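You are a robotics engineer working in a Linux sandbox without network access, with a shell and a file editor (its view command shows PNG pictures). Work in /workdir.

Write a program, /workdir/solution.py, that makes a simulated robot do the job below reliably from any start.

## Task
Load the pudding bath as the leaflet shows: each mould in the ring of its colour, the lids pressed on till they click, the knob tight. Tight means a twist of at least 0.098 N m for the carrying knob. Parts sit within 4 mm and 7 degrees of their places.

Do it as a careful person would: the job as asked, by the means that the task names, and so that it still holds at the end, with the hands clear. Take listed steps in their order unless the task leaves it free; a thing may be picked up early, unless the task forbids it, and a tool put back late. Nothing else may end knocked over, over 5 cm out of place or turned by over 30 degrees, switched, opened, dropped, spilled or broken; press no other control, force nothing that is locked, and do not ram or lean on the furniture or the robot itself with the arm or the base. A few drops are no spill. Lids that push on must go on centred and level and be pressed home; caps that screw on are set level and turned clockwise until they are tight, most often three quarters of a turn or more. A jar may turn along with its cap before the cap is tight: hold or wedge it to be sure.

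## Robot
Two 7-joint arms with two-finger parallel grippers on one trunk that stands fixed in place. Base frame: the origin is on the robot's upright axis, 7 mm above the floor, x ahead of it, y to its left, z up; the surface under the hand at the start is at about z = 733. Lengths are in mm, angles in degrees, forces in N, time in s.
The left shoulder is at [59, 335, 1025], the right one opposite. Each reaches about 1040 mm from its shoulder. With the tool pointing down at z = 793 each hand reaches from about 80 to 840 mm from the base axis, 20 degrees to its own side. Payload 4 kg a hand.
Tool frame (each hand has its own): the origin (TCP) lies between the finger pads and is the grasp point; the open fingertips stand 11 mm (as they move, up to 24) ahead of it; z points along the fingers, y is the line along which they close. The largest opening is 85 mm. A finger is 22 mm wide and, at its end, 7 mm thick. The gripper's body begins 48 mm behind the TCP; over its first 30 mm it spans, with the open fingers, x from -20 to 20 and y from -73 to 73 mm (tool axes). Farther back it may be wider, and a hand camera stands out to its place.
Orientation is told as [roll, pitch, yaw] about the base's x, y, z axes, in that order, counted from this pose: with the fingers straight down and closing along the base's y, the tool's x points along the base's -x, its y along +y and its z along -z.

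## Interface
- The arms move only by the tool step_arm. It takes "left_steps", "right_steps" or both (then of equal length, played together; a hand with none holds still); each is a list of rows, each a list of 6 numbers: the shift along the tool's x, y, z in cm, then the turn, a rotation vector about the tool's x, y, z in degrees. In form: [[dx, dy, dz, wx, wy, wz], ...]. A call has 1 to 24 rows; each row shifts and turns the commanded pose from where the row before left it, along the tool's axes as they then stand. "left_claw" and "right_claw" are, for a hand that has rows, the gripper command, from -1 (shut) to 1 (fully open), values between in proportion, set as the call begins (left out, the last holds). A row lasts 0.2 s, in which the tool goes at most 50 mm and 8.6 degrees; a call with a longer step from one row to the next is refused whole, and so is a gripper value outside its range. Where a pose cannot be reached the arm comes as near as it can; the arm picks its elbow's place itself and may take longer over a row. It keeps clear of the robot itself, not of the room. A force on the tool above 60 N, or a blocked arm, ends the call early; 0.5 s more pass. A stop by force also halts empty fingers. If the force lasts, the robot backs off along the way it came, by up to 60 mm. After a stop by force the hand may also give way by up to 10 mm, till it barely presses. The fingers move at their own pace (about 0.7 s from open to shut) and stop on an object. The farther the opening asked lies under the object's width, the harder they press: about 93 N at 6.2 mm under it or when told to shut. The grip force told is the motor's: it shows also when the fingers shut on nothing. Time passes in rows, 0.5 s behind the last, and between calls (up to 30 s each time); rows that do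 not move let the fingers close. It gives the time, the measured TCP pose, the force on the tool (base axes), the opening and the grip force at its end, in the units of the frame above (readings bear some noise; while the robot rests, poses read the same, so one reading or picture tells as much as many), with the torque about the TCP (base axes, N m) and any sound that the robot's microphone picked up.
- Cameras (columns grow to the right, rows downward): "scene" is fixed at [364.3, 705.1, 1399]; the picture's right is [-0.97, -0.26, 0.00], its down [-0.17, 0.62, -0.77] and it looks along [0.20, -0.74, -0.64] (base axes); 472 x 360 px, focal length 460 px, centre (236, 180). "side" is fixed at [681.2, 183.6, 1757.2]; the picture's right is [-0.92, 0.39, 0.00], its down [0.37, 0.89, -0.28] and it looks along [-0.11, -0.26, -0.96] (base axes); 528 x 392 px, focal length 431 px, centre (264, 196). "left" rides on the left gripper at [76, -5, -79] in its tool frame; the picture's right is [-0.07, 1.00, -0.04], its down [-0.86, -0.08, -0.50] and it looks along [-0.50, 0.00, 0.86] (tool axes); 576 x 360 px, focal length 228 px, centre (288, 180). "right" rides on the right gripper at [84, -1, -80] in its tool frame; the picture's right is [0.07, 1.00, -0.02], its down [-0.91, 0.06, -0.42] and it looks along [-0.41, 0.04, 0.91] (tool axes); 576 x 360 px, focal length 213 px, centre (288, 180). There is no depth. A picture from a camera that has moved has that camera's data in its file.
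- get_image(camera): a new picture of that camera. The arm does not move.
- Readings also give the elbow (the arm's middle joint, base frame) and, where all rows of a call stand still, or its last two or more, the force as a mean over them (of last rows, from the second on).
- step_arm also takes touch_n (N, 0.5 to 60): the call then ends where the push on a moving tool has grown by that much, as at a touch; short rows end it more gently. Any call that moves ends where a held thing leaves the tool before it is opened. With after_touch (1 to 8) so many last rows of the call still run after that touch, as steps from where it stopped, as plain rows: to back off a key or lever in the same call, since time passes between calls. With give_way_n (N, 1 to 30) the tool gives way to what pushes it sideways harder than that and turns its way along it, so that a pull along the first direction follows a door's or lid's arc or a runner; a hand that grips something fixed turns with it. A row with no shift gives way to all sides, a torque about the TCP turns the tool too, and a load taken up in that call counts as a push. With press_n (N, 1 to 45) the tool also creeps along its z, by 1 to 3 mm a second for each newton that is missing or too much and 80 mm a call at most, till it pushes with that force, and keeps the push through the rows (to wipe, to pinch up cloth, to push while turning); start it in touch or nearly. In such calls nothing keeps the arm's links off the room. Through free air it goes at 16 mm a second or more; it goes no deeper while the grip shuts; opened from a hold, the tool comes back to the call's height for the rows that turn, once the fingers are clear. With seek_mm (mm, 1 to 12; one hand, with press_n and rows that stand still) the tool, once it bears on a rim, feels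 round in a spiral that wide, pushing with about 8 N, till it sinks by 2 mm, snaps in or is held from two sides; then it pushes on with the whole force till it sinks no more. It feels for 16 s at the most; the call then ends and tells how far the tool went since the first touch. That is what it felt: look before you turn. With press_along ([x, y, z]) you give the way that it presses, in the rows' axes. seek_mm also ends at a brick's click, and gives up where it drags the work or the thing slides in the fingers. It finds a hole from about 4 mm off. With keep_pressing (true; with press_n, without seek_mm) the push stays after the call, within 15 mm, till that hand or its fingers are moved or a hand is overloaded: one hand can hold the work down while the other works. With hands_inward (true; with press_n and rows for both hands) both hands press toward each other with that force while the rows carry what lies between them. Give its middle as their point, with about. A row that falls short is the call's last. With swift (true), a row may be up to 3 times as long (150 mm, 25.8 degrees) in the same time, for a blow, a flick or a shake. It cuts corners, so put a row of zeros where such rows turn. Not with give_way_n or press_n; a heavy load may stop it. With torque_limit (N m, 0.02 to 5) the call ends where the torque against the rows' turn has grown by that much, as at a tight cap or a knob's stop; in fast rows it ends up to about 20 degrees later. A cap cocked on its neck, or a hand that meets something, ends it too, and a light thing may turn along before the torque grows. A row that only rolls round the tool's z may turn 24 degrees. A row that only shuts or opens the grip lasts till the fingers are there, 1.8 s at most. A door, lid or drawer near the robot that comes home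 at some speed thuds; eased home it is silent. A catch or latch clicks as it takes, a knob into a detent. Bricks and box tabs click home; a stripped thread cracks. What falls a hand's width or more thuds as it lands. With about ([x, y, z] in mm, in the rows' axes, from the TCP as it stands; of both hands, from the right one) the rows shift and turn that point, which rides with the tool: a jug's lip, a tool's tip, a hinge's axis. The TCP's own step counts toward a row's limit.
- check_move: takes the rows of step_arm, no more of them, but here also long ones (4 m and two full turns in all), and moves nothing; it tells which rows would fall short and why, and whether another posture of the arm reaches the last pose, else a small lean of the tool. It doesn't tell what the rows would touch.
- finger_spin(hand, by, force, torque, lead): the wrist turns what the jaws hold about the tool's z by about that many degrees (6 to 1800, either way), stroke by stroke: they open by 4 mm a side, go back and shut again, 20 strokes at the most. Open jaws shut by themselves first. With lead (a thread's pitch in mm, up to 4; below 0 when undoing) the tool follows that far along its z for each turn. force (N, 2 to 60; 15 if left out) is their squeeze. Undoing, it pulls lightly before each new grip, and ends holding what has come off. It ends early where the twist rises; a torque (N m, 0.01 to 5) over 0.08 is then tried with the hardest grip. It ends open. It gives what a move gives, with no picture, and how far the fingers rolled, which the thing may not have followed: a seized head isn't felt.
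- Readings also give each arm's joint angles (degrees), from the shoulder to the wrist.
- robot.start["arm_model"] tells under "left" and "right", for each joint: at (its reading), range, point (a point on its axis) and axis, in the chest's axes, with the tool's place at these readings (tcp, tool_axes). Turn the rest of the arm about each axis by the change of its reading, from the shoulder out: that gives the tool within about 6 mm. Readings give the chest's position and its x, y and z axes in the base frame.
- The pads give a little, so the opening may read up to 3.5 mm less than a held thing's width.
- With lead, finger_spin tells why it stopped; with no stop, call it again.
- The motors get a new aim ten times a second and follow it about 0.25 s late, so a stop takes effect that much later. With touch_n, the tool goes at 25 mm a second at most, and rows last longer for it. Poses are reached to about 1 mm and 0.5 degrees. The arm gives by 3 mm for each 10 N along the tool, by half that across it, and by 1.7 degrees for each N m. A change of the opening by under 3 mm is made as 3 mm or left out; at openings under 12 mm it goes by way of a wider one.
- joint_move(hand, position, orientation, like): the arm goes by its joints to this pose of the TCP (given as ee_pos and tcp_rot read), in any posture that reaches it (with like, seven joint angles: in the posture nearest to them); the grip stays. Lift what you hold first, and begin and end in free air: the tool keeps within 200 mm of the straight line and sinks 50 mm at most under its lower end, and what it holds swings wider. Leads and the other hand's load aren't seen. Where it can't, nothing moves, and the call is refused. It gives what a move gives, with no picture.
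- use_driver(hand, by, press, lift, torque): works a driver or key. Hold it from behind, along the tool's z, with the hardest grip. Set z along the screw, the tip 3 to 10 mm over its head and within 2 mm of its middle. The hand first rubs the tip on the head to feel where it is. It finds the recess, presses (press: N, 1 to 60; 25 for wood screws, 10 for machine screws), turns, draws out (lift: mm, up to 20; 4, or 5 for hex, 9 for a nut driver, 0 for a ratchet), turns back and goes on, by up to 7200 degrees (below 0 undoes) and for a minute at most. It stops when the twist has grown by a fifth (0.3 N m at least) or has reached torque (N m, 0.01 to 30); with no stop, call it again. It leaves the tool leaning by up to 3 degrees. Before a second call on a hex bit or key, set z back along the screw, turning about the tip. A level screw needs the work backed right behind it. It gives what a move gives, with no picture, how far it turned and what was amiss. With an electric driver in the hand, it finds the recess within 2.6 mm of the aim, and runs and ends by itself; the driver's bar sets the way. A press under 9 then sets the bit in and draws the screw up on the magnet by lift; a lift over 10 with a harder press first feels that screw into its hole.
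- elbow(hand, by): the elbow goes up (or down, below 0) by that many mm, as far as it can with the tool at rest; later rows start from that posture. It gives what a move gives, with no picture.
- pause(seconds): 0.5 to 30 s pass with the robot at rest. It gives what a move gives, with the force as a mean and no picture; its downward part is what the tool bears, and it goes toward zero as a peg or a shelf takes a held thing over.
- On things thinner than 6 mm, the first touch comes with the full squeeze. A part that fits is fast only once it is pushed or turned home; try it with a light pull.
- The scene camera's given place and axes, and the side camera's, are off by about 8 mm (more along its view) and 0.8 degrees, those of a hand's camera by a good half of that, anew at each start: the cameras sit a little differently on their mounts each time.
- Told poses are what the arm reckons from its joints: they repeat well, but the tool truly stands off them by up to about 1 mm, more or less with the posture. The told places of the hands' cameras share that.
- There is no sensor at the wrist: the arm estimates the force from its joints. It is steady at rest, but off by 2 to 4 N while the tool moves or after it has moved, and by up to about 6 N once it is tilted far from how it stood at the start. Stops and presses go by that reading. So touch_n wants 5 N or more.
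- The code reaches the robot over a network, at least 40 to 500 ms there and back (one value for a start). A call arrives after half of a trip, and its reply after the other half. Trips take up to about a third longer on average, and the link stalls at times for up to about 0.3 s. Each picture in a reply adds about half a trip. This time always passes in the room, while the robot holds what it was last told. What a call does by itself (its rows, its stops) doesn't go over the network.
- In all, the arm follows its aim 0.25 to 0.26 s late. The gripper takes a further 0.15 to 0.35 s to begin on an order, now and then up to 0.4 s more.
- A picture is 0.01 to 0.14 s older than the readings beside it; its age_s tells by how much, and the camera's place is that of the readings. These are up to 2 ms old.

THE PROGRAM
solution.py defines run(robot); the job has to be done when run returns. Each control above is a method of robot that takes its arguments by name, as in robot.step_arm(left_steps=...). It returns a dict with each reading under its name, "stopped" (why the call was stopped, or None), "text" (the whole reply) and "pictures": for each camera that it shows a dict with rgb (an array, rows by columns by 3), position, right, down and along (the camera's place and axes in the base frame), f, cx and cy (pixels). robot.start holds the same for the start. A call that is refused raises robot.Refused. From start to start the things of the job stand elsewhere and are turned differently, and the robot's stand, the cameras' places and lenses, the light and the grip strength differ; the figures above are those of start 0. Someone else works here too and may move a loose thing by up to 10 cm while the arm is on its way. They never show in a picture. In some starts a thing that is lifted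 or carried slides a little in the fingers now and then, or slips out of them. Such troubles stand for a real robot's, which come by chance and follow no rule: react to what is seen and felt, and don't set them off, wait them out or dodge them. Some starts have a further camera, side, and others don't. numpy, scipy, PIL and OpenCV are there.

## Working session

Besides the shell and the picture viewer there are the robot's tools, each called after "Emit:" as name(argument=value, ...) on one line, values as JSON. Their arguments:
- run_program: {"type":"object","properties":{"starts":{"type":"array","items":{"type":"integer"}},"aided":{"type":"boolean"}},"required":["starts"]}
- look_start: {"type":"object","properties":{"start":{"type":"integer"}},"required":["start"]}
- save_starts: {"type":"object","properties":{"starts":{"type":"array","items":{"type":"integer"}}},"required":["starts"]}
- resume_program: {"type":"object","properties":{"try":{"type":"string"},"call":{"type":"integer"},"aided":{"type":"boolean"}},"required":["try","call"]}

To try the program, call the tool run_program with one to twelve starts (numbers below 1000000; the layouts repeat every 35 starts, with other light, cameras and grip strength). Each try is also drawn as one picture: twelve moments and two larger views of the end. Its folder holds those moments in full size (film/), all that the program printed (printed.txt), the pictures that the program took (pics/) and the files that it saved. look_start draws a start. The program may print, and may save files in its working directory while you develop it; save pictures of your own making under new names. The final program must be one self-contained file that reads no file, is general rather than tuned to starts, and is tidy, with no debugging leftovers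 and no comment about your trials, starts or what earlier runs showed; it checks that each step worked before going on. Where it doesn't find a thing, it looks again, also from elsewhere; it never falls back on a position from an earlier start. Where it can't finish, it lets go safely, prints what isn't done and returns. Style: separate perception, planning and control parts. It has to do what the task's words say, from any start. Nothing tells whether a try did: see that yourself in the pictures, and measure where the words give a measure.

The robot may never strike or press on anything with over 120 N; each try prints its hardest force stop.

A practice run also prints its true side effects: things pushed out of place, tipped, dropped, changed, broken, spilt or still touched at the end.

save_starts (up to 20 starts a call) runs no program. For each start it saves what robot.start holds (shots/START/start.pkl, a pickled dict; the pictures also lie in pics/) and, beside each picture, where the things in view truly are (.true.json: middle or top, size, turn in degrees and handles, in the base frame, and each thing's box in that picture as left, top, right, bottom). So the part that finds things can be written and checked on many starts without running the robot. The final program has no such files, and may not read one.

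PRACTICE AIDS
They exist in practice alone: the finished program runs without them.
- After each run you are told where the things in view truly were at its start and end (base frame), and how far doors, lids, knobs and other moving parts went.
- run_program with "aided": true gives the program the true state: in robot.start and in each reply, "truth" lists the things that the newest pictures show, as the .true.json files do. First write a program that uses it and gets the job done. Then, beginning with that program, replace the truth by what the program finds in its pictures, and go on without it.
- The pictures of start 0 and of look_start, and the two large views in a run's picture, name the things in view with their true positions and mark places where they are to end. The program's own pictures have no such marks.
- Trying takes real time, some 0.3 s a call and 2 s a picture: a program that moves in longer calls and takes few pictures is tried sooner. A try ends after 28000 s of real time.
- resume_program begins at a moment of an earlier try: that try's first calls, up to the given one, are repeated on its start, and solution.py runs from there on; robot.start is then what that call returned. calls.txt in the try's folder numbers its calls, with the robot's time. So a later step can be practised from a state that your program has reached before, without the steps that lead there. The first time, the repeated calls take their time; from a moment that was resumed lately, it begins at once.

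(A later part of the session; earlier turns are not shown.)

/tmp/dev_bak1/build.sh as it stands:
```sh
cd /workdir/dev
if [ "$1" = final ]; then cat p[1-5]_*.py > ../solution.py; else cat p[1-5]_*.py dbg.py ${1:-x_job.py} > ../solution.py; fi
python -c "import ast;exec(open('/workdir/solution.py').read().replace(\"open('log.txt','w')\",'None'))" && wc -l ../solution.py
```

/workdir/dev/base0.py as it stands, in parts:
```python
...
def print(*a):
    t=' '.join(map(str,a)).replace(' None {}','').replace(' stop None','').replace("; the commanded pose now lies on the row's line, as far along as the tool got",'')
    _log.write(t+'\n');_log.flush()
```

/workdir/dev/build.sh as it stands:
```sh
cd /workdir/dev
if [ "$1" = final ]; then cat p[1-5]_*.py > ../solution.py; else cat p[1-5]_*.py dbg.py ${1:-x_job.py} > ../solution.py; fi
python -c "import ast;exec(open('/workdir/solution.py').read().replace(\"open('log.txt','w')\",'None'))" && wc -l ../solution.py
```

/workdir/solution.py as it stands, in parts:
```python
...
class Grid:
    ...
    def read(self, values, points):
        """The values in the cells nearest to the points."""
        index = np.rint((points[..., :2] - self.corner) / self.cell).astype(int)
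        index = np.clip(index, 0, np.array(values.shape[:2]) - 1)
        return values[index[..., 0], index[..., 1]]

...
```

Emit:
run_program(starts=[118,119,120,121,122,123,124,140], aided=true)

```text
start 118: the program ran to its end; ended at 248 s after 127 calls; force stops 0; side effects: none; picture: runs/033_start118/film.png
truly, at the start (base frame, mm): black iron pan middle [575.0, 53.0, 755.0], turned -93.0 degrees; mould rack middle [697.0, -20.0, 784.0], turned 84.0 degrees; red pudding mould middle [453.0, 197.0, 760.0], turned -32.0 degrees; yellow pudding mould middle [395.0, 317.0, 760.0], turned -174.0 degrees; green pudding mould middle [456.0, 110.0, 760.0], turned 141.0 degrees; blue pudding mould middle [682.0, -238.0, 760.0], turned 116.0 degrees; mould lid middle [600.0, 279.0, 747.0], turned 105.0 degrees; mould lid middle [589.0, -197.0, 747.0], turned -83.0 degrees; mould lid middle [515.0, -258.0, 747.0], turned 87.0 degrees; mould lid middle [394.0, -139.0, 747.0], turned -108.0 degrees; carrying knob middle [705.0, 187.0, 748.0], turned -39.0 degrees; lime pick middle [535.0, -346.0, 768.0], turned -88.0 degrees; lime pick middle [587.0, -347.0, 768.0], turned -88.0 degrees; tasting spoon middle [535.0, -400.0, 781.0], turned -88.0 degrees; lime pick middle [643.0, -345.0, 768.0], turned -88.0 degrees; tasting spoon middle [590.0, -398.0, 781.0], turned -88.0 degrees
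truly, at the end (base frame, mm): black iron pan middle [575.0, 53.0, 755.0], turned -92.0 degrees; mould rack middle [574.0, 53.0, 790.0], turned -93.0 degrees; red pudding mould middle [453.0, 197.0, 760.0], turned -32.0 degrees; yellow pudding mould middle [395.0, 317.0, 760.0], turned -174.0 degrees; green pudding mould middle [456.0, 110.0, 760.0], turned 141.0 degrees; blue pudding mould middle [682.0, -238.0, 760.0], turned 116.0 degrees; mould lid middle [600.0, 279.0, 747.0], turned 105.0 degrees; mould lid middle [589.0, -197.0, 747.0], turned -83.0 degrees; mould lid middle [515.0, -258.0, 747.0], turned 87.0 degrees; mould lid middle [394.0, -139.0, 747.0], turned -108.0 degrees; carrying knob middle [705.0, 187.0, 748.0], turned -39.0 degrees; tasting spoon middle [535.0, -400.0, 781.0], turned -88.0 degrees; lime pick middle [535.0, -346.0, 768.0], turned -88.0 degrees; tasting spoon middle [590.0, -398.0, 781.0], turned -88.0 degrees; lime pick middle [587.0, -347.0, 768.0], turned -88.0 degrees; spoon caddy middle [589.0, -370.0, 744.0], turned -88.0 degrees
fake [-15.  19.   0.] 7
seated
fake [4. 8. 0.] 0
seated
seated
The pudding bath is loaded.
calls 127 pics 41 cpu 42

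start 119: the program ran to its end; ended at 231 s after 125 calls; force stops 0; side effects: none; picture: runs/033_start119/film.png
truly, at the start (base frame, mm): black iron pan middle [727.0, 64.0, 766.0], turned -85.0 degrees; mould rack middle [835.0, 43.0, 795.0], turned -87.0 degrees; red pudding mould middle [605.0, -51.0, 771.0], turned -79.0 degrees; yellow pudding mould middle [841.0, 251.0, 771.0], turned 138.0 degrees; green pudding mould middle [631.0, 17.0, 771.0], turned -97.0 degrees; blue pudding mould middle [588.0, 100.0, 771.0], turned 120.0 degrees; mould lid middle [559.0, 219.0, 759.0], turned 148.0 degrees; mould lid middle [736.0, 350.0, 759.0], turned -36.0 degrees; mould lid middle [514.0, -78.0, 759.0], turned -11.0 degrees; mould lid middle [612.0, -191.0, 759.0], turned -45.0 degrees; carrying knob middle [756.0, -202.0, 760.0], turned -147.0 degrees; lime pick middle [620.0, -285.0, 779.0], turned -96.0 degrees; tasting spoon middle [617.0, -335.0, 791.0], turned -96.0 degrees; lime pick middle [677.0, -291.0, 779.0], turned -96.0 degrees; tasting spoon middle [670.0, -341.0, 791.0], turned -96.0 degrees; lime pick middle [727.0, -293.0, 779.0], turned -96.0 degrees
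truly, at the end (base frame, mm): black iron pan middle [727.0, 64.0, 766.0], turned -85.0 degrees; mould rack middle [727.0, 65.0, 801.0], turned -85.0 degrees; red pudding mould middle [605.0, -51.0, 771.0], turned -79.0 degrees; yellow pudding mould middle [841.0, 251.0, 771.0], turned 138.0 degrees; green pudding mould middle [631.0, 17.0, 771.0], turned -97.0 degrees; blue pudding mould middle [588.0, 100.0, 771.0], turned 120.0 degrees; mould lid middle [559.0, 219.0, 759.0], turned 148.0 degrees; mould lid middle [736.0, 350.0, 759.0], turned -36.0 degrees; mould lid middle [514.0, -78.0, 759.0], turned -11.0 degrees; mould lid middle [612.0, -191.0, 759.0], turned -45.0 degrees; carrying knob middle [756.0, -202.0, 760.0], turned -147.0 degrees; orange pudding pot middle [555.0, -465.0, 772.0], turned -107.0 degrees; pink pudding pot middle [538.0, -548.0, 772.0], turned -45.0 degrees; tasting spoon middle [617.0, -335.0, 791.0], turned -96.0 degrees; lime pick middle [620.0, -285.0, 779.0], turned -96.0 degrees; tasting spoon middle [670.0, -341.0, 791.0], turned -96.0 degrees
fake [-46.  29.   0.] 1
seated
fake [-36. -19.   0.] 0
seated
seated
The pudding bath is loaded.
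calls 125 pics 41 cpu 42

start 120: the program ran to its end; ended at 227 s after 124 calls; force stops 0; side effects: none; picture: runs/033_start120/film.png
truly, at the start (base frame, mm): black iron pan middle [714.0, -75.0, 760.0], turned -97.0 degrees; mould rack middle [833.0, -100.0, 789.0], turned -95.0 degrees; red pudding mould middle [586.0, 206.0, 765.0], turned -148.0 degrees; yellow pudding mould middle [707.0, -337.0, 765.0], turned -2.0 degrees; green pudding mould middle [486.0, -165.0, 765.0], turned -20.0 degrees; blue pudding mould middle [576.0, -158.0, 765.0], turned -6.0 degrees; mould lid middle [507.0, 3.0, 752.0], turned -114.0 degrees; mould lid middle [541.0, -226.0, 752.0], turned 104.0 degrees; mould lid middle [805.0, -373.0, 752.0], turned -96.0 degrees; mould lid middle [583.0, -361.0, 752.0], turned -53.0 degrees; carrying knob middle [735.0, 180.0, 753.0], turned -92.0 degrees; lime pick middle [546.0, -451.0, 772.0], turned -77.0 degrees; lime pick middle [600.0, -438.0, 772.0], turned -76.0 degrees; lime pick middle [652.0, -426.0, 772.0], turned -77.0 degrees; tasting spoon middle [559.0, -504.0, 785.0], turned -77.0 degrees; tasting spoon middle [612.0, -491.0, 785.0], turned -77.0 degrees
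truly, at the end (base frame, mm): black iron pan middle [714.0, -75.0, 760.0], turned -97.0 degrees; mould rack middle [714.0, -73.0, 795.0], turned -96.0 degrees; red pudding mould middle [586.0, 206.0, 765.0], turned -148.0 degrees; yellow pudding mould middle [707.0, -337.0, 765.0], turned -2.0 degrees; green pudding mould middle [486.0, -165.0, 765.0], turned -20.0 degrees; blue pudding mould middle [576.0, -158.0, 765.0], turned -6.0 degrees; mould lid middle [507.0, 3.0, 752.0], turned -114.0 degrees; mould lid middle [541.0, -226.0, 752.0], turned 104.0 degrees; mould lid middle [805.0, -373.0, 752.0], turned -96.0 degrees; mould lid middle [583.0, -361.0, 752.0], turned -53.0 degrees; carrying knob middle [735.0, 180.0, 753.0], turned -92.0 degrees; lime pick middle [546.0, -451.0, 772.0], turned -77.0 degrees; tasting spoon middle [559.0, -504.0, 785.0], turned -77.0 degrees; lime pick middle [600.0, -438.0, 772.0], turned -76.0 degrees; tasting spoon middle [612.0, -491.0, 785.0], turned -77.0 degrees; orange pudding pot middle [486.0, -609.0, 764.0], turned -69.0 degrees
fake [-97. -24.   0.] 2
seated
fake [-34. -51.   0.] 0
seated
seated
The pudding bath is loaded.
calls 124 pics 41 cpu 40

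start 121: the program ran to its end; ended at 256 s after 125 calls; force stops 0; side effects: none; picture: runs/033_start121/film.png
truly, at the start (base frame, mm): black iron pan middle [629.0, 60.0, 753.0], turned -83.0 degrees; mould rack middle [745.0, 84.0, 780.0], turned -89.0 degrees; red pudding mould middle [479.0, -146.0, 758.0], turned -109.0 degrees; yellow pudding mould middle [520.0, 35.0, 758.0], turned 22.0 degrees; green pudding mould middle [413.0, 254.0, 758.0], turned 73.0 degrees; blue pudding mould middle [669.0, 266.0, 758.0], turned -2.0 degrees; mould lid middle [567.0, 265.0, 747.0], turned 41.0 degrees; mould lid middle [553.0, -131.0, 747.0], turned -87.0 degrees; mould lid middle [484.0, -235.0, 747.0], turned 152.0 degrees; mould lid middle [687.0, -179.0, 747.0], turned 101.0 degrees; carrying knob middle [487.0, 165.0, 747.0], turned -140.0 degrees; lime pick middle [603.0, -273.0, 768.0], turned -91.0 degrees; tasting spoon middle [602.0, -327.0, 781.0], turned -91.0 degrees; lime pick middle [658.0, -274.0, 768.0], turned -91.0 degrees; tasting spoon middle [656.0, -328.0, 781.0], turned -91.0 degrees; lime pick middle [711.0, -274.0, 768.0], turned -91.0 degrees
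truly, at the end (base frame, mm): black iron pan middle [629.0, 60.0, 753.0], turned -83.0 degrees; mould rack middle [630.0, 59.0, 786.0], turned -83.0 degrees; red pudding mould middle [479.0, -146.0, 758.0], turned -109.0 degrees; yellow pudding mould middle [520.0, 35.0, 758.0], turned 22.0 degrees; green pudding mould middle [413.0, 254.0, 758.0], turned 73.0 degrees; blue pudding mould middle [671.0, 268.0, 758.0], turned -2.0 degrees; mould lid middle [567.0, 265.0, 747.0], turned 41.0 degrees; mould lid middle [553.0, -131.0, 747.0], turned -87.0 degrees; mould lid middle [484.0, -235.0, 747.0], turned 152.0 degrees; mould lid middle [687.0, -179.0, 747.0], turned 101.0 degrees; carrying knob middle [487.0, 165.0, 747.0], turned -140.0 degrees; tasting spoon middle [602.0, -327.0, 781.0], turned -91.0 degrees; orange pudding pot middle [545.0, -560.0, 761.0], turned -93.0 degrees; lime pick middle [603.0, -273.0, 768.0], turned -91.0 degrees; tasting spoon middle [656.0, -328.0, 781.0], turned -91.0 degrees; lime pick middle [658.0, -274.0, 768.0], turned -91.0 degrees
fake [10. 80.  0.] -3
seated
fake [-16.   8.   0.] 0
seated
seated
The pudding bath is loaded.
calls 125 pics 41 cpu 42

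start 122: the program ran to its end; ended at 254 s after 131 calls; force stops 0; side effects: none; picture: runs/033_start122/film.png
truly, at the start (base frame, mm): black iron pan middle [625.0, 45.0, 759.0], turned 101.0 degrees; mould rack middle [770.0, 35.0, 785.0], turned 93.0 degrees; red pudding mould middle [513.0, -99.0, 763.0], turned 70.0 degrees; yellow pudding mould middle [534.0, 32.0, 763.0], turned 111.0 degrees; green pudding mould middle [443.0, -146.0, 763.0], turned 33.0 degrees; blue pudding mould middle [796.0, -180.0, 763.0], turned -28.0 degrees; mould lid middle [378.0, 91.0, 752.0], turned -28.0 degrees; mould lid middle [491.0, 209.0, 752.0], turned -127.0 degrees; mould lid middle [689.0, -269.0, 752.0], turned 42.0 degrees; mould lid middle [820.0, -290.0, 752.0], turned -138.0 degrees; carrying knob middle [434.0, -303.0, 753.0], turned 34.0 degrees; lime pick middle [660.0, -431.0, 773.0], turned -80.0 degrees; tasting spoon middle [671.0, -480.0, 786.0], turned -80.0 degrees; lime pick middle [714.0, -421.0, 773.0], turned -80.0 degrees; orange pudding pot middle [605.0, -552.0, 766.0], turned -47.0 degrees; tasting spoon middle [724.0, -470.0, 786.0], turned -80.0 degrees
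truly, at the end (base frame, mm): black iron pan middle [625.0, 45.0, 759.0], turned 101.0 degrees; mould rack middle [624.0, 46.0, 791.0], turned -79.0 degrees; red pudding mould middle [513.0, -99.0, 763.0], turned 70.0 degrees; yellow pudding mould middle [534.0, 32.0, 763.0], turned 111.0 degrees; green pudding mould middle [443.0, -146.0, 763.0], turned 33.0 degrees; blue pudding mould middle [796.0, -180.0, 763.0], turned -28.0 degrees; mould lid middle [378.0, 91.0, 752.0], turned -28.0 degrees; mould lid middle [491.0, 209.0, 752.0], turned -127.0 degrees; mould lid middle [689.0, -269.0, 752.0], turned 42.0 degrees; mould lid middle [820.0, -290.0, 752.0], turned -138.0 degrees; carrying knob middle [434.0, -303.0, 753.0], turned 34.0 degrees; lime pick middle [660.0, -431.0, 773.0], turned -80.0 degrees; orange pudding pot middle [605.0, -552.0, 766.0], turned -47.0 degrees; tasting spoon middle [671.0, -480.0, 786.0], turned -80.0 degrees; lime pick middle [714.0, -421.0, 773.0], turned -80.0 degrees; tasting spoon middle [724.0, -470.0, 786.0], turned -80.0 degrees
fake [-80. -27.   0.] -2
seated
fake [ 11. -18.   0.] 0
seated
seated
The pudding bath is loaded.
calls 131 pics 41 cpu 42

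start 123: the program ran to its end; ended at 280 s after 126 calls; force stops 0; side effects: none; picture: runs/033_start123/film.png
truly, at the start (base frame, mm): black iron pan middle [642.0, -66.0, 761.0], turned -93.0 degrees; mould rack middle [765.0, -162.0, 789.0], turned -93.0 degrees; red pudding mould middle [514.0, -255.0, 766.0], turned -169.0 degrees; yellow pudding mould middle [428.0, -25.0, 766.0], turned -15.0 degrees; green pudding mould middle [389.0, -181.0, 766.0], turned 99.0 degrees; blue pudding mould middle [500.0, -119.0, 766.0], turned -123.0 degrees; mould lid middle [465.0, 111.0, 754.0], turned -160.0 degrees; mould lid middle [832.0, -437.0, 754.0], turned -18.0 degrees; mould lid middle [433.0, -363.0, 754.0], turned -94.0 degrees; mould lid middle [660.0, -376.0, 754.0], turned -73.0 degrees; carrying knob middle [561.0, 16.0, 755.0], turned 138.0 degrees; lime pick middle [477.0, -445.0, 775.0], turned -101.0 degrees; lime pick middle [531.0, -456.0, 775.0], turned -101.0 degrees; tasting spoon middle [467.0, -498.0, 788.0], turned -101.0 degrees; lime pick middle [582.0, -468.0, 775.0], turned -101.0 degrees; tasting spoon middle [520.0, -509.0, 788.0], turned -101.0 degrees
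truly, at the end (base frame, mm): black iron pan middle [642.0, -66.0, 761.0], turned -93.0 degrees; mould rack middle [643.0, -66.0, 795.0], turned -93.0 degrees; red pudding mould middle [514.0, -255.0, 766.0], turned -169.0 degrees; yellow pudding mould middle [428.0, -25.0, 766.0], turned -15.0 degrees; green pudding mould middle [389.0, -181.0, 766.0], turned 99.0 degrees; blue pudding mould middle [500.0, -119.0, 766.0], turned -123.0 degrees; mould lid middle [465.0, 111.0, 754.0], turned -160.0 degrees; mould lid middle [832.0, -437.0, 754.0], turned -18.0 degrees; mould lid middle [433.0, -363.0, 754.0], turned -94.0 degrees; mould lid middle [660.0, -376.0, 754.0], turned -73.0 degrees; carrying knob middle [561.0, 16.0, 755.0], turned 138.0 degrees; lime pick middle [477.0, -445.0, 775.0], turned -101.0 degrees; tasting spoon middle [467.0, -498.0, 788.0], turned -101.0 degrees; lime pick middle [531.0, -456.0, 775.0], turned -101.0 degrees; tasting spoon middle [520.0, -509.0, 788.0], turned -101.0 degrees; lime pick middle [582.0, -468.0, 775.0], turned -101.0 degrees
fake [-53. -32.   0.] -6
seated
fake [-32.  -2.   0.] 0
seated
seated
The pudding bath is loaded.
calls 126 pics 41 cpu 41

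start 124: the program ran to its end; ended at 274 s after 143 calls; force stops 0; side effects: none; picture: runs/033_start124/film.png
truly, at the start (base frame, mm): black iron pan middle [635.0, 24.0, 755.0], turned -92.0 degrees; mould rack middle [746.0, -74.0, 785.0], turned 86.0 degrees; red pudding mould middle [416.0, -174.0, 760.0], turned -78.0 degrees; yellow pudding mould middle [542.0, 5.0, 760.0], turned 134.0 degrees; green pudding mould middle [425.0, 213.0, 760.0], turned 83.0 degrees; blue pudding mould middle [470.0, 36.0, 760.0], turned -12.0 degrees; mould lid middle [687.0, 272.0, 748.0], turned -120.0 degrees; mould lid middle [769.0, 318.0, 748.0], turned 94.0 degrees; mould lid middle [814.0, -317.0, 748.0], turned -14.0 degrees; mould lid middle [569.0, -203.0, 748.0], turned 130.0 degrees; carrying knob middle [485.0, -77.0, 748.0], turned 162.0 degrees; lime pick middle [560.0, -328.0, 769.0], turned -82.0 degrees; lime pick middle [617.0, -320.0, 769.0], turned -82.0 degrees; tasting spoon middle [566.0, -381.0, 783.0], turned -82.0 degrees; lime pick middle [674.0, -312.0, 769.0], turned -82.0 degrees; tasting spoon middle [623.0, -374.0, 783.0], turned -82.0 degrees
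truly, at the end (base frame, mm): black iron pan middle [635.0, 24.0, 755.0], turned -92.0 degrees; mould rack middle [636.0, 24.0, 791.0], turned -92.0 degrees; red pudding mould middle [416.0, -174.0, 760.0], turned -78.0 degrees; yellow pudding mould middle [542.0, 5.0, 760.0], turned 134.0 degrees; green pudding mould middle [425.0, 213.0, 760.0], turned 83.0 degrees; blue pudding mould middle [470.0, 36.0, 760.0], turned -12.0 degrees; mould lid middle [687.0, 272.0, 748.0], turned -120.0 degrees; mould lid middle [769.0, 318.0, 748.0], turned 94.0 degrees; mould lid middle [814.0, -317.0, 748.0], turned -14.0 degrees; mould lid middle [569.0, -203.0, 748.0], turned 130.0 degrees; carrying knob middle [485.0, -77.0, 748.0], turned 162.0 degrees; orange pudding pot middle [493.0, -445.0, 760.0], turned -125.0 degrees; tasting spoon middle [566.0, -381.0, 783.0], turned -82.0 degrees; lime pick middle [560.0, -328.0, 769.0], turned -82.0 degrees; tasting spoon middle [623.0, -374.0, 783.0], turned -82.0 degrees; lime pick middle [617.0, -320.0, 769.0], turned -82.0 degrees
fake [-45. -43.   0.] -4
seated
fake [-2. 15.  0.] 0
seated
seated
The pudding bath is loaded.
calls 143 pics 43 cpu 44

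start 140: the program ran to its end; ended at 262 s after 141 calls; force stops 0; side effects: none; picture: runs/033_start140/film.png
truly, at the start (base frame, mm): black iron pan middle [628.0, 10.0, 752.0], turned -79.0 degrees; mould rack middle [752.0, -40.0, 778.0], turned 95.0 degrees; red pudding mould middle [581.0, -268.0, 756.0], turned -68.0 degrees; yellow pudding mould middle [433.0, -20.0, 756.0], turned -83.0 degrees; green pudding mould middle [399.0, 92.0, 756.0], turned 169.0 degrees; blue pudding mould middle [509.0, 135.0, 756.0], turned -50.0 degrees; mould lid middle [527.0, 289.0, 745.0], turned -3.0 degrees; mould lid middle [657.0, 248.0, 745.0], turned 160.0 degrees; mould lid middle [540.0, -86.0, 745.0], turned 82.0 degrees; mould lid middle [511.0, -168.0, 745.0], turned 150.0 degrees; carrying knob middle [806.0, -259.0, 746.0], turned -172.0 degrees; lime pick middle [587.0, -363.0, 768.0], turned -57.0 degrees; lime pick middle [635.0, -331.0, 768.0], turned -57.0 degrees; tasting spoon middle [616.0, -407.0, 781.0], turned -57.0 degrees; lime pick middle [682.0, -300.0, 768.0], turned -57.0 degrees; tasting spoon middle [664.0, -376.0, 781.0], turned -57.0 degrees
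truly, at the end (base frame, mm): black iron pan middle [628.0, 10.0, 752.0], turned -79.0 degrees; mould rack middle [627.0, 11.0, 784.0], turned -79.0 degrees; red pudding mould middle [581.0, -268.0, 756.0], turned -68.0 degrees; yellow pudding mould middle [433.0, -20.0, 756.0], turned -83.0 degrees; green pudding mould middle [399.0, 92.0, 756.0], turned 169.0 degrees; blue pudding mould middle [509.0, 135.0, 756.0], turned -50.0 degrees; mould lid middle [527.0, 289.0, 745.0], turned -3.0 degrees; mould lid middle [657.0, 248.0, 745.0], turned 160.0 degrees; mould lid middle [540.0, -86.0, 745.0], turned 82.0 degrees; mould lid middle [511.0, -168.0, 745.0], turned 150.0 degrees; carrying knob middle [806.0, -259.0, 746.0], turned -172.0 degrees; lime pick middle [587.0, -363.0, 768.0], turned -57.0 degrees; orange pudding pot middle [514.0, -510.0, 757.0], turned -81.0 degrees; tasting spoon middle [616.0, -407.0, 781.0], turned -57.0 degrees; lime pick middle [635.0, -331.0, 768.0], turned -57.0 degrees; tasting spoon middle [664.0, -376.0, 781.0], turned -57.0 degrees
fake [24. 73.  0.] -5
seated
fake [-57. -39.   0.] 0
seated
seated
The pudding bath is loaded.
calls 141 pics 43 cpu 44
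```

```bash
cd /workdir/dev; for d in ../runs/033_*; do echo $d; sed -n '/FAKE/,$p' $d/log.txt | grep "FAKE\|= set_down\|measure pan\|NONE\|TROUBLE" | sed 's/lean 0.0 //; s/ttilt 0//; s/measure pan \[[^]]*\]//' | cut -c1-90 | tr '\n' ';'; echo; done
```

```text
../runs/033_start118
!! FAKE [-15.0, 19.3, 0.0] 7.29;  = set_down 18.9;  =  yaw -92.5 | err [-0.9, -1.0, -0.2] tyaw -93 ;  = set_down 0.1;  =  yaw -92.5 | err [-0.8, -1.7, -0.3] tyaw -93 ;!! FAKE [4.1, 8.3, 0.0] 0.00;  = set_down 9.2;  =  yaw -93.1 | err [-1.7, -1.1, -0.3] tyaw -92 ;  = set_down -0.1;  =  yaw -92.5 | err [-1.0, -1.6, -0.3] tyaw -92 ;
../runs/033_start119
!! FAKE [-45.5, 29.3, 0.0] 1.41;  = set_down 34.2;  =  yaw -85.3 | err [-1.0, -0.5, -1.0] tyaw -85 ;  = set_down 0.2;  =  yaw -85.4 | err [-0.8, -0.3, -1.0] tyaw -85 ;!! FAKE [-36.3, -19.2, 0.0] 0.00;  = set_down 34.2;  =  yaw -85.3 | err [-0.9, 0.6, -1.0] tyaw -85 ;  = set_down -0.3;  =  yaw -85.3 | err [-1.0, -0.5, -1.0] tyaw -85 ;
../runs/033_start120
!! FAKE [-97.0, -24.0, 0.0] 2.21;  = set_down 32.6;  =  yaw -96.8 | err [3.1, 1.6, 1.0] tyaw -97 ;  = set_down -0.8;  =  yaw -96.8 | err [-0.3, 1.6, 1.0] tyaw -97 ;!! FAKE [-34.1, -51.4, 0.0] -0.00;  = set_down 33.0;  =  yaw -96.1 | err [-1.4, 1.7, 1.0] tyaw -97 ;  = set_down -0.1;  =  yaw -96.7 | err [-0.4, 1.0, 1.0] tyaw -97 ;
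../runs/033_start121
!! FAKE [10.3, 80.3, 0.0] -2.53;  = set_down 37.5;  =  yaw -83.0 | err [0.3, -1.6, -0.3] tyaw -83 ;  = set_down 0.0;  =  yaw -81.8 | err [-1.2, -1.2, -0.3] tyaw -83 ;!! FAKE [-16.4, 7.8, 0.0] -0.00;  = set_down 31.6;  =  yaw -83.1 | err [-0.8, -0.9, -0.3] tyaw -83 ;  = set_down 0.1;  =  yaw -82.8 | err [-0.5, -1.1, -0.3] tyaw -83 ;
../runs/033_start122
!! FAKE [-80.2, -26.6, 0.0] -1.85;  = set_down 36.9;  =  yaw -80.4 | err [1.6, -0.3, 0.7] tyaw 101 ;  = set_down -0.1;  =  yaw -79.5 | err [-0.4, -0.5, 0.7] tyaw 101 ;!! FAKE [11.4, -18.0, 0.0] -0.00;  = set_down 29.2;  =  yaw -79.4 | err [-0.1, -0.5, 0.7] tyaw 101 ;  = set_down -0.3;  =  yaw -79.5 | err [-0.1, -1.0, 0.7] tyaw 101 ;
../runs/033_start123
!! FAKE [-53.0, -32.0, 0.0] -5.58;  = set_down 31.3;  =  yaw -94.3 | err [1.2, -0.3, -0.2] tyaw -93 ;  = set_down 1.0;  =  yaw -93.4 | err [-0.5, -0.9, -0.2] tyaw -93 ;!! FAKE [-32.0, -1.6, 0.0] -0.00;  = set_down 34.3;  =  yaw -93.3 | err [-0.6, -0.5, -0.2] tyaw -93 ;  = set_down 0.9;  =  yaw -93.3 | err [-0.5, -0.4, -0.2] tyaw -93 ;
../runs/033_start124
!! FAKE [-44.8, -43.3, 0.0] -3.79;  = set_down 33.5;  =  yaw -91.8 | err [-1.5, 0.8, -0.5] tyaw -92 ;  = set_down 0.3;  = set_down -0.7;  =  yaw -91.9 | err [-0.6, 1.4, -0.9] tyaw -92 ;!! FAKE [-2.5, 15.0, 0.0] 0.00;  = set_down 33.2;  =  yaw -91.5 | err [0.0, 1.3, -0.9] tyaw -92 ;  = set_down -0.1;  =  yaw -91.8 | err [-0.8, 1.2, -0.9] tyaw -92 ;
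../runs/033_start140
!! FAKE [23.9, 72.8, 0.0] -4.98;  = set_down 29.3;  =  yaw -78.9 | err [-0.1, -1.4, 0.8] tyaw -79 ;  = set_down -0.5;  = set_down -0.8;  =  yaw -78.9 | err [-0.9, -0.4, -0.1] tyaw -79 ;!! FAKE [-57.0, -38.7, 0.0] -0.00;  = set_down 29.1;  =  yaw -79.0 | err [-1.1, 0.1, -0.1] tyaw -79 ;  = set_down 0.2;  =  yaw -78.9 | err [-0.6, -0.8, -0.1] tyaw -79 ;
```

```bash
cd /workdir/dev; sh build.sh final; cd ..; grep -n -i "truth\|debug\|LOG(\|open(\|pickle\|start [0-9]\|trial run\|earlier\|TODO\|print(" solution.py; python -m pyflakes solution.py 2>&1 | head; awk 'length>130' solution.py | wc -l; python - <<'EOF'
import re
s=open('/workdir/solution.py').read()
print([s[:m.start()].count('\n')+1 for m in re.finditer(r'\n\n\n\n',s)])
EOF
grep -n "#" solution.py | grep -v "=====" | cut -c1-170
```

```text
1912 ../solution.py
372:    return 0.3 * np.log((outside @ GREY + 0.1) / (inside @ GREY + 0.1))
1893:                print(f"Mishap: {trouble}.")
1903:                print(f"Mishap: {trouble}.")
1908:        print("Not done: " + "; ".join(words for words, _ in steps) + "." if steps else "The pudding bath is loaded.")
python3.13: No module named pyflakes
10
[]
22:# Model
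28:BENCH = ((260.0, -600.0), (960.0, 520.0))  # corners of the area in which things are sought
31:# The kit at its nominal size. All parts are larger or smaller by one factor, which is measured.
42:# Round parts as stacks of cones: (bottom, top, radius at the bottom, radius at the top).
50:# Long parts as boxes: (half length, half width, top).
94:    astray: bool = False  # it has fallen, and is not known to stand upright on the table
220:# Perception
228:# The mixes of red, green and blue that best tell the pudding from the rim of each mould.
230:# The round face by which each loose part is known from above: (radius, height).
364:# ---- Measuring: a part's edges are traced in the pictures and its pose is fitted to them.
406:        hollow = 0.0 if thing.colour == "yellow" else 3.3  # a yellow wall hardly differs from the pudding
583:# ---- Finding: each kind of part is sought in pictures laid onto the plane of its top.
729:# ---- A part that has fallen may lie any way up and on anything: its outline is fitted to several views.
922:# Planning
926:HEADINGS = np.arange(-130.0, 131.0, 10.0)  # what the wrist allows, counted from straight away from the shoulder
929:CAMERA = np.array([80.0, 0.0, -80.0])  # in the tool frame
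933:PASSING = 12.0  # the room left beside and over things in passing
934:NARROW = 14.0  # the opening of an idle hand
940:    height: float  # where the tool's axis crosses the part's
941:    lowest: float  # how far down the fingers reach
942:    squeeze: float  # how far under the width the jaws are driven
943:    margin: float  # how much wider the jaws are as they come down
944:    entry: float  # how deep it goes into or over its base
953:# Parts that lie on their side or upside down are taken across their bodies: (width, height).
1255:# Control
1561:# Job
1565:TIGHT = 0.19  # N m; the twist that has to be felt: well over what is asked, since the arm only estimates it
1566:TURNING_TWIST = 0.23  # N m; the twist at which a turn is ended, too little to turn the pan
1568:SQUARE = 2.0  # how far a ring may be off its place in the pan
1579:        self.finished = set()  # the lids that have clicked, the knob once tight, the rack once square
1581:    # ---- Looking
1671:    # ---- Handling
1780:    # ---- Steps
1864:    # ---- The whole
```

```bash
cd /workdir/dev; sed -n 1,59p p2_perception.py; sed -n 428,610p p2_perception.py
```

```text
# ======================================================================================
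# Perception
# ======================================================================================

HUE = {"red": 30.0, "yellow": 73.0, "green": 157.0, "blue": 255.0, "pudding": 80.0, "knob": 41.0}
GREY = np.full(3, 1 / 3)
SLIDE, SLIDE_AND_TURN, ANY_WAY = np.eye(6)[[0, 1]], np.eye(6)[[0, 1, 5]], np.eye(6)
OUT = circle(1.0, 0.0)
ROUND = np.cross(UP, OUT)
# The mixes of red, green and blue that best tell the pudding from the rim of each mould.
PUDDING = {"red": (-0.3, 1.0, -0.2), "yellow": (-0.9, 0.0, 0.4), "green": (1.1, -0.3, -0.3), "blue": (0.7, 0.4, -0.7)}
# The round face by which each loose part is known from above: (radius, height).
FACE = {"mould": (23.5, MOULD_TOP - 2), "lid": (LID_RADIUS, LID_DECK), "knob": (KNOB_RADIUS - 1, KNOB_TOP)}


def tint(angle):
    """Weights that tell how far a colour departs from grey toward the hue at this angle."""
    return toward(angle)[:2] @ np.array([[0.866, -0.866, 0.0], [0.5, 0.5, -1.0]])


def likeness(rgb, name):
    """How strongly and purely colours show the named hue."""
    return rgb @ tint(HUE[name]) - 1.2 * np.abs(rgb @ tint(HUE[name] + 90))


def chroma(rgb):
    return np.hypot(rgb @ tint(0.0), rgb @ tint(90.0))


def hue(rgb):
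    return np.degrees(np.arctan2(rgb @ tint(90.0), rgb @ tint(0.0)))


class Grid:
    """Square cells over a part of the bench, indexed by x and then y."""

    def __init__(self, corners=BENCH, cell=2.0):
        (x0, y0), (x1, y1) = corners
        self.cell, self.corner = cell, np.array([x0, y0])
        self.points = np.moveaxis(np.mgrid[x0:x1:cell, y0:y1:cell, 0:1], 0, -1)[:, :, 0]

    @classmethod
    def about(cls, point, reach, cell=2.0):
        return cls((point[:2] - reach, point[:2] + reach), cell)

    def read(self, values, points):
        """The values in the cells nearest to the points."""
        index = np.rint((points[..., :2] - self.corner) / self.cell).astype(int)
        index = np.clip(index, 0, np.array(values.shape[:2]) - 1)
        return values[index[..., 0], index[..., 1]]

    def peaks(self, values, least, count):
        """The highest local maxima as (value, point)."""
        values, size = cv2.blur(values.astype(np.float32), (3, 3)), int(42 / self.cell) | 1
        top = (values >= cv2.dilate(values, np.ones((size, size)))) & (values > least)
        return sorted(zip(values[top], self.points[top]), key=lambda peak: -peak[0])[:count]


@dataclass
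    band, face = band[:, np.isfinite(band).all(axis=(0, 2))], colours_about(view, mould, (6.0, 12.0))
    if min(band.shape[1], len(face)) < 20:
        return ""
    pudding = hue(np.median(face, axis=0))
    band = band / np.median(band @ GREY)
    aside = band @ tint(pudding + 86)
    signs = {"blue": np.median((band @ tint(HUE["blue"])).max(axis=0)) > 0.085,
             "green": np.median(aside.max(axis=0)) > 0.06,
             "red": np.median(aside.min(axis=0)) < -0.09,
             "yellow": np.median(band[2] @ tint(HUE["yellow"])) > 0.25}
    return next((colour for colour, shown in signs.items() if shown and abs(pudding - HUE["pudding"]) < 13), "")


def looks_like(kind, rgb):
    """Where the colour could be that of this kind's round face."""
    light = rgb @ GREY
    if kind == "mould":
        return (likeness(rgb, "pudding") > 0.17 * light) & (light > 0.55)
    if kind == "knob":
        return (likeness(rgb, "knob") > 0.04 * light) & (light < 1.15) & (chroma(rgb) < 0.52)
    return (chroma(rgb) < 0.2 * light) & (light > 0.65)


def sits(part, view, things):
    """Whether the view shows the part on its seat. A lid, whose edge is faint against the rack, has to hide the mould."""
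    if part.kind == "lid":
        face = colours_about(view, part, (15.0, 23.0))
        return len(face) > 15 and looks_like("lid", face).mean() > 0.8
    seen = measure(part, view, things)
    return seen is not None and apart(seen.foot, part.foot) < 5


def stands_out(view, thing):
    """Whether the thing's round face is of one colour, and much of the ground about it of another."""
    radius = FACE[thing.kind][0]
    face, ground = (colours_about(view, thing, radii) for radii in ((0.55 * radius, 0.75 * radius), (radius + 7, radius + 12)))
    if min(len(face), len(ground)) < 16:
        return False
    colour = np.median(face, axis=0)
    even = np.mean(different(face, colour) < 0.18 * (colour @ GREY))
    plain = ground @ GREY < 0.95 * (colour @ GREY) if thing.kind == "lid" else ~looks_like(thing.kind, ground)
    if thing.kind == "knob" and thing.on is None:
        plain = (chroma(ground) < 0.17) & (ground @ GREY > 0.5)
    return even > 0.55 and plain.mean() > 0.5


def find_round(view, kind, foot_z, scale, grid, others=()):
    """The upright moulds, lids or knobs that the view shows standing at that height, as (agreement, thing)."""
    radius, height = np.array(FACE[kind]) * scale
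    rgb = view.from_above(grid, foot_z + height)
    size = int(1.3 * radius / grid.cell) | 1
    filled = cv2.blur(looks_like(kind, rgb).astype(np.float32), (size, size)) > 0.85
    middles = grid.points[filled][:, None]
    step = grid.read(rgb, middles + circle(radius - 3, 0.0, 16)) - grid.read(rgb, middles + circle(radius + 3.5, 0.0, 16))
    contrast = np.nan_to_num(step @ GREY if kind == "lid" else np.linalg.norm(step, axis=-1) * 0.6)
    score = np.zeros(filled.shape)
    score[filled] = np.sort(np.minimum(contrast, 0.4), axis=1)[:, 2:8].mean(axis=1)
    found = []
    for _, point in grid.peaks(score, 0.03, 12):
        thing = Thing(kind, point + foot_z * UP, scale)
        if kind == "mould":
            thing = fit(thing, [view], SLIDE, others, (4.0,))[0]
            thing.colour = mould_colour(view, thing)
        thing, agreement = fit(thing, [view], SLIDE, others, (4.0, 2.5))
        if agreement > 0.6 and (thing.colour or kind != "mould") and stands_out(view, thing):
            found.append((agreement, thing))
    return found


def find_loose(views, table, scale):
    """The round parts on the table that two views at least agree on, the surest first."""
    groups, grid = [], Grid()
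    for view, kind in itertools.product(views, FACE):
        for agreement, thing in find_round(view, kind, table, scale, grid):
            same = [group for group in groups if group[0][1].name == thing.name and apart(group[0][1].foot, thing.foot) < 20]
            if not same:
                groups.append([])
            (same or groups)[-1].append((agreement ** 2, thing))
    groups.sort(key=lambda group: -sum(weight for weight, _ in group))
    return [replace(group[0][1], foot=np.mean([thing.foot for _, thing in group], axis=0))
            for group in groups if len(group) > 1]


# ---- A part that has fallen may lie any way up and on anything: its outline is fitted to several views.

def paint(part, rgb):
    """How much the colours look like some side of the part."""
    light = rgb @ GREY
    if part.kind == "lid":
        return np.clip(light - 5 * np.maximum(chroma(rgb) - 0.1 * light, 0), 0.7, 1.5)
    if part.kind == "knob":
        return looks_like("knob", rgb) + 0 * light
    return np.maximum(likeness(rgb, part.colour) > 0.06 * light, 0.6 * looks_like("mould", rgb)) + 0 * light


def find_blobs(part, views, table, grid, things):
    """Points, at any height, where the views show a patch of the part's colour and size; the clearest first."""
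    radius = max(part.discs()[1])
    size, around = int(radius / grid.cell) | 1, circle(1.6 * radius, 0.0, 10)
    heights, scores = table + np.arange(14.0, 90.0, 8.0), []
    for z in heights:
        maps = np.stack([paint(part, view.from_above(grid, z)) for view in views])
        shown = np.isfinite(maps).sum(axis=0)
        mean = cv2.blur(np.nansum(maps, axis=0) / np.maximum(shown, 1), (size, size))
        ground = np.sort(grid.read(mean, grid.points[:, :, None] + around))[..., 4:].mean(axis=-1)
        free = shown > 1
        for thing in things:
            if thing.kind in FACE:
                free &= np.linalg.norm((grid.points + z * UP - thing.middle) * [1, 1, 0.6], axis=-1) > FACE[thing.kind][0]
        scores.append((mean - ground) * free)
    best = np.argmax(scores, axis=0)
    return [point + heights[grid.read(best, point)] * UP for _, point in grid.peaks(np.max(scores, axis=0), 0.04, 12)]


def has_own_colours(mould, views):
    """Whether the mould's colour shows just inside its outline, and pudding where its top faces a camera."""
    walls = np.concatenate([view.colours(0.93 * mould.at(points) + 0.07 * mould.middle)
                            for view in views for points, _, _ in outline(mould, view)])
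    tops = [hue(rgb) for view in views if (view.origin - mould.middle) @ mould.axes[:, 2] > 120
            for rgb in colours_about(view, mould, (6.0,))]
    return np.nanmedian(np.abs(wrap(hue(walls) - HUE[mould.colour]))) < 23 and (not tops or abs(np.median(tops) - HUE["pudding"]) < 15)


def fit_fallen(part, views, table, things):
    """The part as it best fits the views, any way up, and how well it does. It cannot float or lie under the table."""
    near = [thing for thing in things if min(beside for beside, _ in columns(part.middle, thing)) < 45]

    def fitted(start, reaches):
        seen, agreement = fit(start, views, ANY_WAY, near, reaches, outline)
        unlikely = seen.bottom < table - 4 or (seen.bottom > table + 4 and not near)
        return agreement - 0.15 * unlikely - 0.03 * seen.lean / 180, seen

    starts = [part.tipped(lean, way) for lean, count in ((0, 1), (40, 6), (90, 10), (140, 6), (180, 1))
              for way in np.arange(count) * 360.0 / count]
    _, best = max((fitted(start, (10.0, 6.0, 3.0)) for start in starts), key=lambda trial: trial[0])
    reverse, body = best.tipped(180 - best.lean, bearing(-best.axes[:, 2])), np.mean(CONES[part.kind][0][:2]) * UP
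    starts = best, reverse.moved(best.at(body) - reverse.at(body))
    return max((fitted(start, (4.0, 2.5, 1.5)) for start in starts), key=lambda trial: trial[0])


def find_fallen(part, views, table, things, grid, least):
    """The ways that the part may lie which agree with the views by `least` or more, the likeliest first."""
    points = [thing.middle for view in views for _, thing in find_round(view, part.kind, table, part.scale, grid)
              if thing.name == part.name] + find_blobs(part, views, table, grid, things)
    found = []
    for number, point in enumerate(points):
        nearest = sorted((view for view in views if view.shows(point)), key=lambda view: apart(view.origin, point))[:4]
        if len(nearest) > 1 and all(np.linalg.norm(point - tried) > 12 for tried in points[:number]):
            agreement, seen = fit_fallen(part.moved(point - part.middle), nearest, table, things)
            alone = all(np.linalg.norm(seen.middle - thing.middle) > 16 for thing in things if thing.kind in FACE)
            if agreement > least and alone and (part.kind != "mould" or has_own_colours(seen, nearest)):
                found.append((agreement - apart(seen.foot, part.foot) / 1000, seen))
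    return [seen for _, seen in sorted(found, key=lambda trial: -trial[0])]


def fit_rack(guess, views, table):
    """The rack about where it is guessed, standing or leaning on the pan; None if the views do not agree on it."""
    nearest = sorted((view for view in views if view.shows(guess.foot)), key=lambda view: apart(view.origin, guess.foot))[:4]
    for roll, height in ((0, 0), (0, PAN_TOP), (25, 28), (-25, 28), (50, 32), (-50, 32)) if len(nearest) > 1 else ():
        start = replace(guess, foot=np.append(guess.foot[:2], table + height), axes=turned(guess.yaw * UP) @ turned([roll, 0, 0]))
        rack, agreement = fit(align(start, nearest[0], reach=60.0), nearest, ANY_WAY, reaches=(12.0, 8.0, 5.0, 2.5, 1.5))
        if agreement > 0.75:
            return replace(rack, axes=turned(rack.yaw * UP)) if rack.lean < 4 else rack
    return None


class Clutter:
    """The part of the bench that no view shows as bare table and that no part of the kit accounts for."""

    def __init__(self, views, table, things):
        self.grid = Grid(cell=4.0)
        bare = np.zeros(self.grid.points.shape[:2], bool)
        for view in views:
            rgb = cv2.blur(np.nan_to_num(view.from_above(Grid(), table)), (2, 2))[1::2, 1::2]
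            light = (rgb @ GREY).astype(np.float32)
            even = cv2.morphologyEx(light, cv2.MORPH_GRADIENT, np.ones((3, 3))) < 0.13
            count, labels = cv2.connectedComponents((even & (light > 0.5) & (chroma(rgb) < 0.13)).astype(np.uint8), connectivity=4)
            for label in range(1, count):
                patch = labels == label
                if patch.sum() > 1500 and 0.7 < np.median(light[patch]) < 1.2:
                    bare |= patch
        for thing in things:
            for distance, _ in columns(self.grid.points, thing):
```

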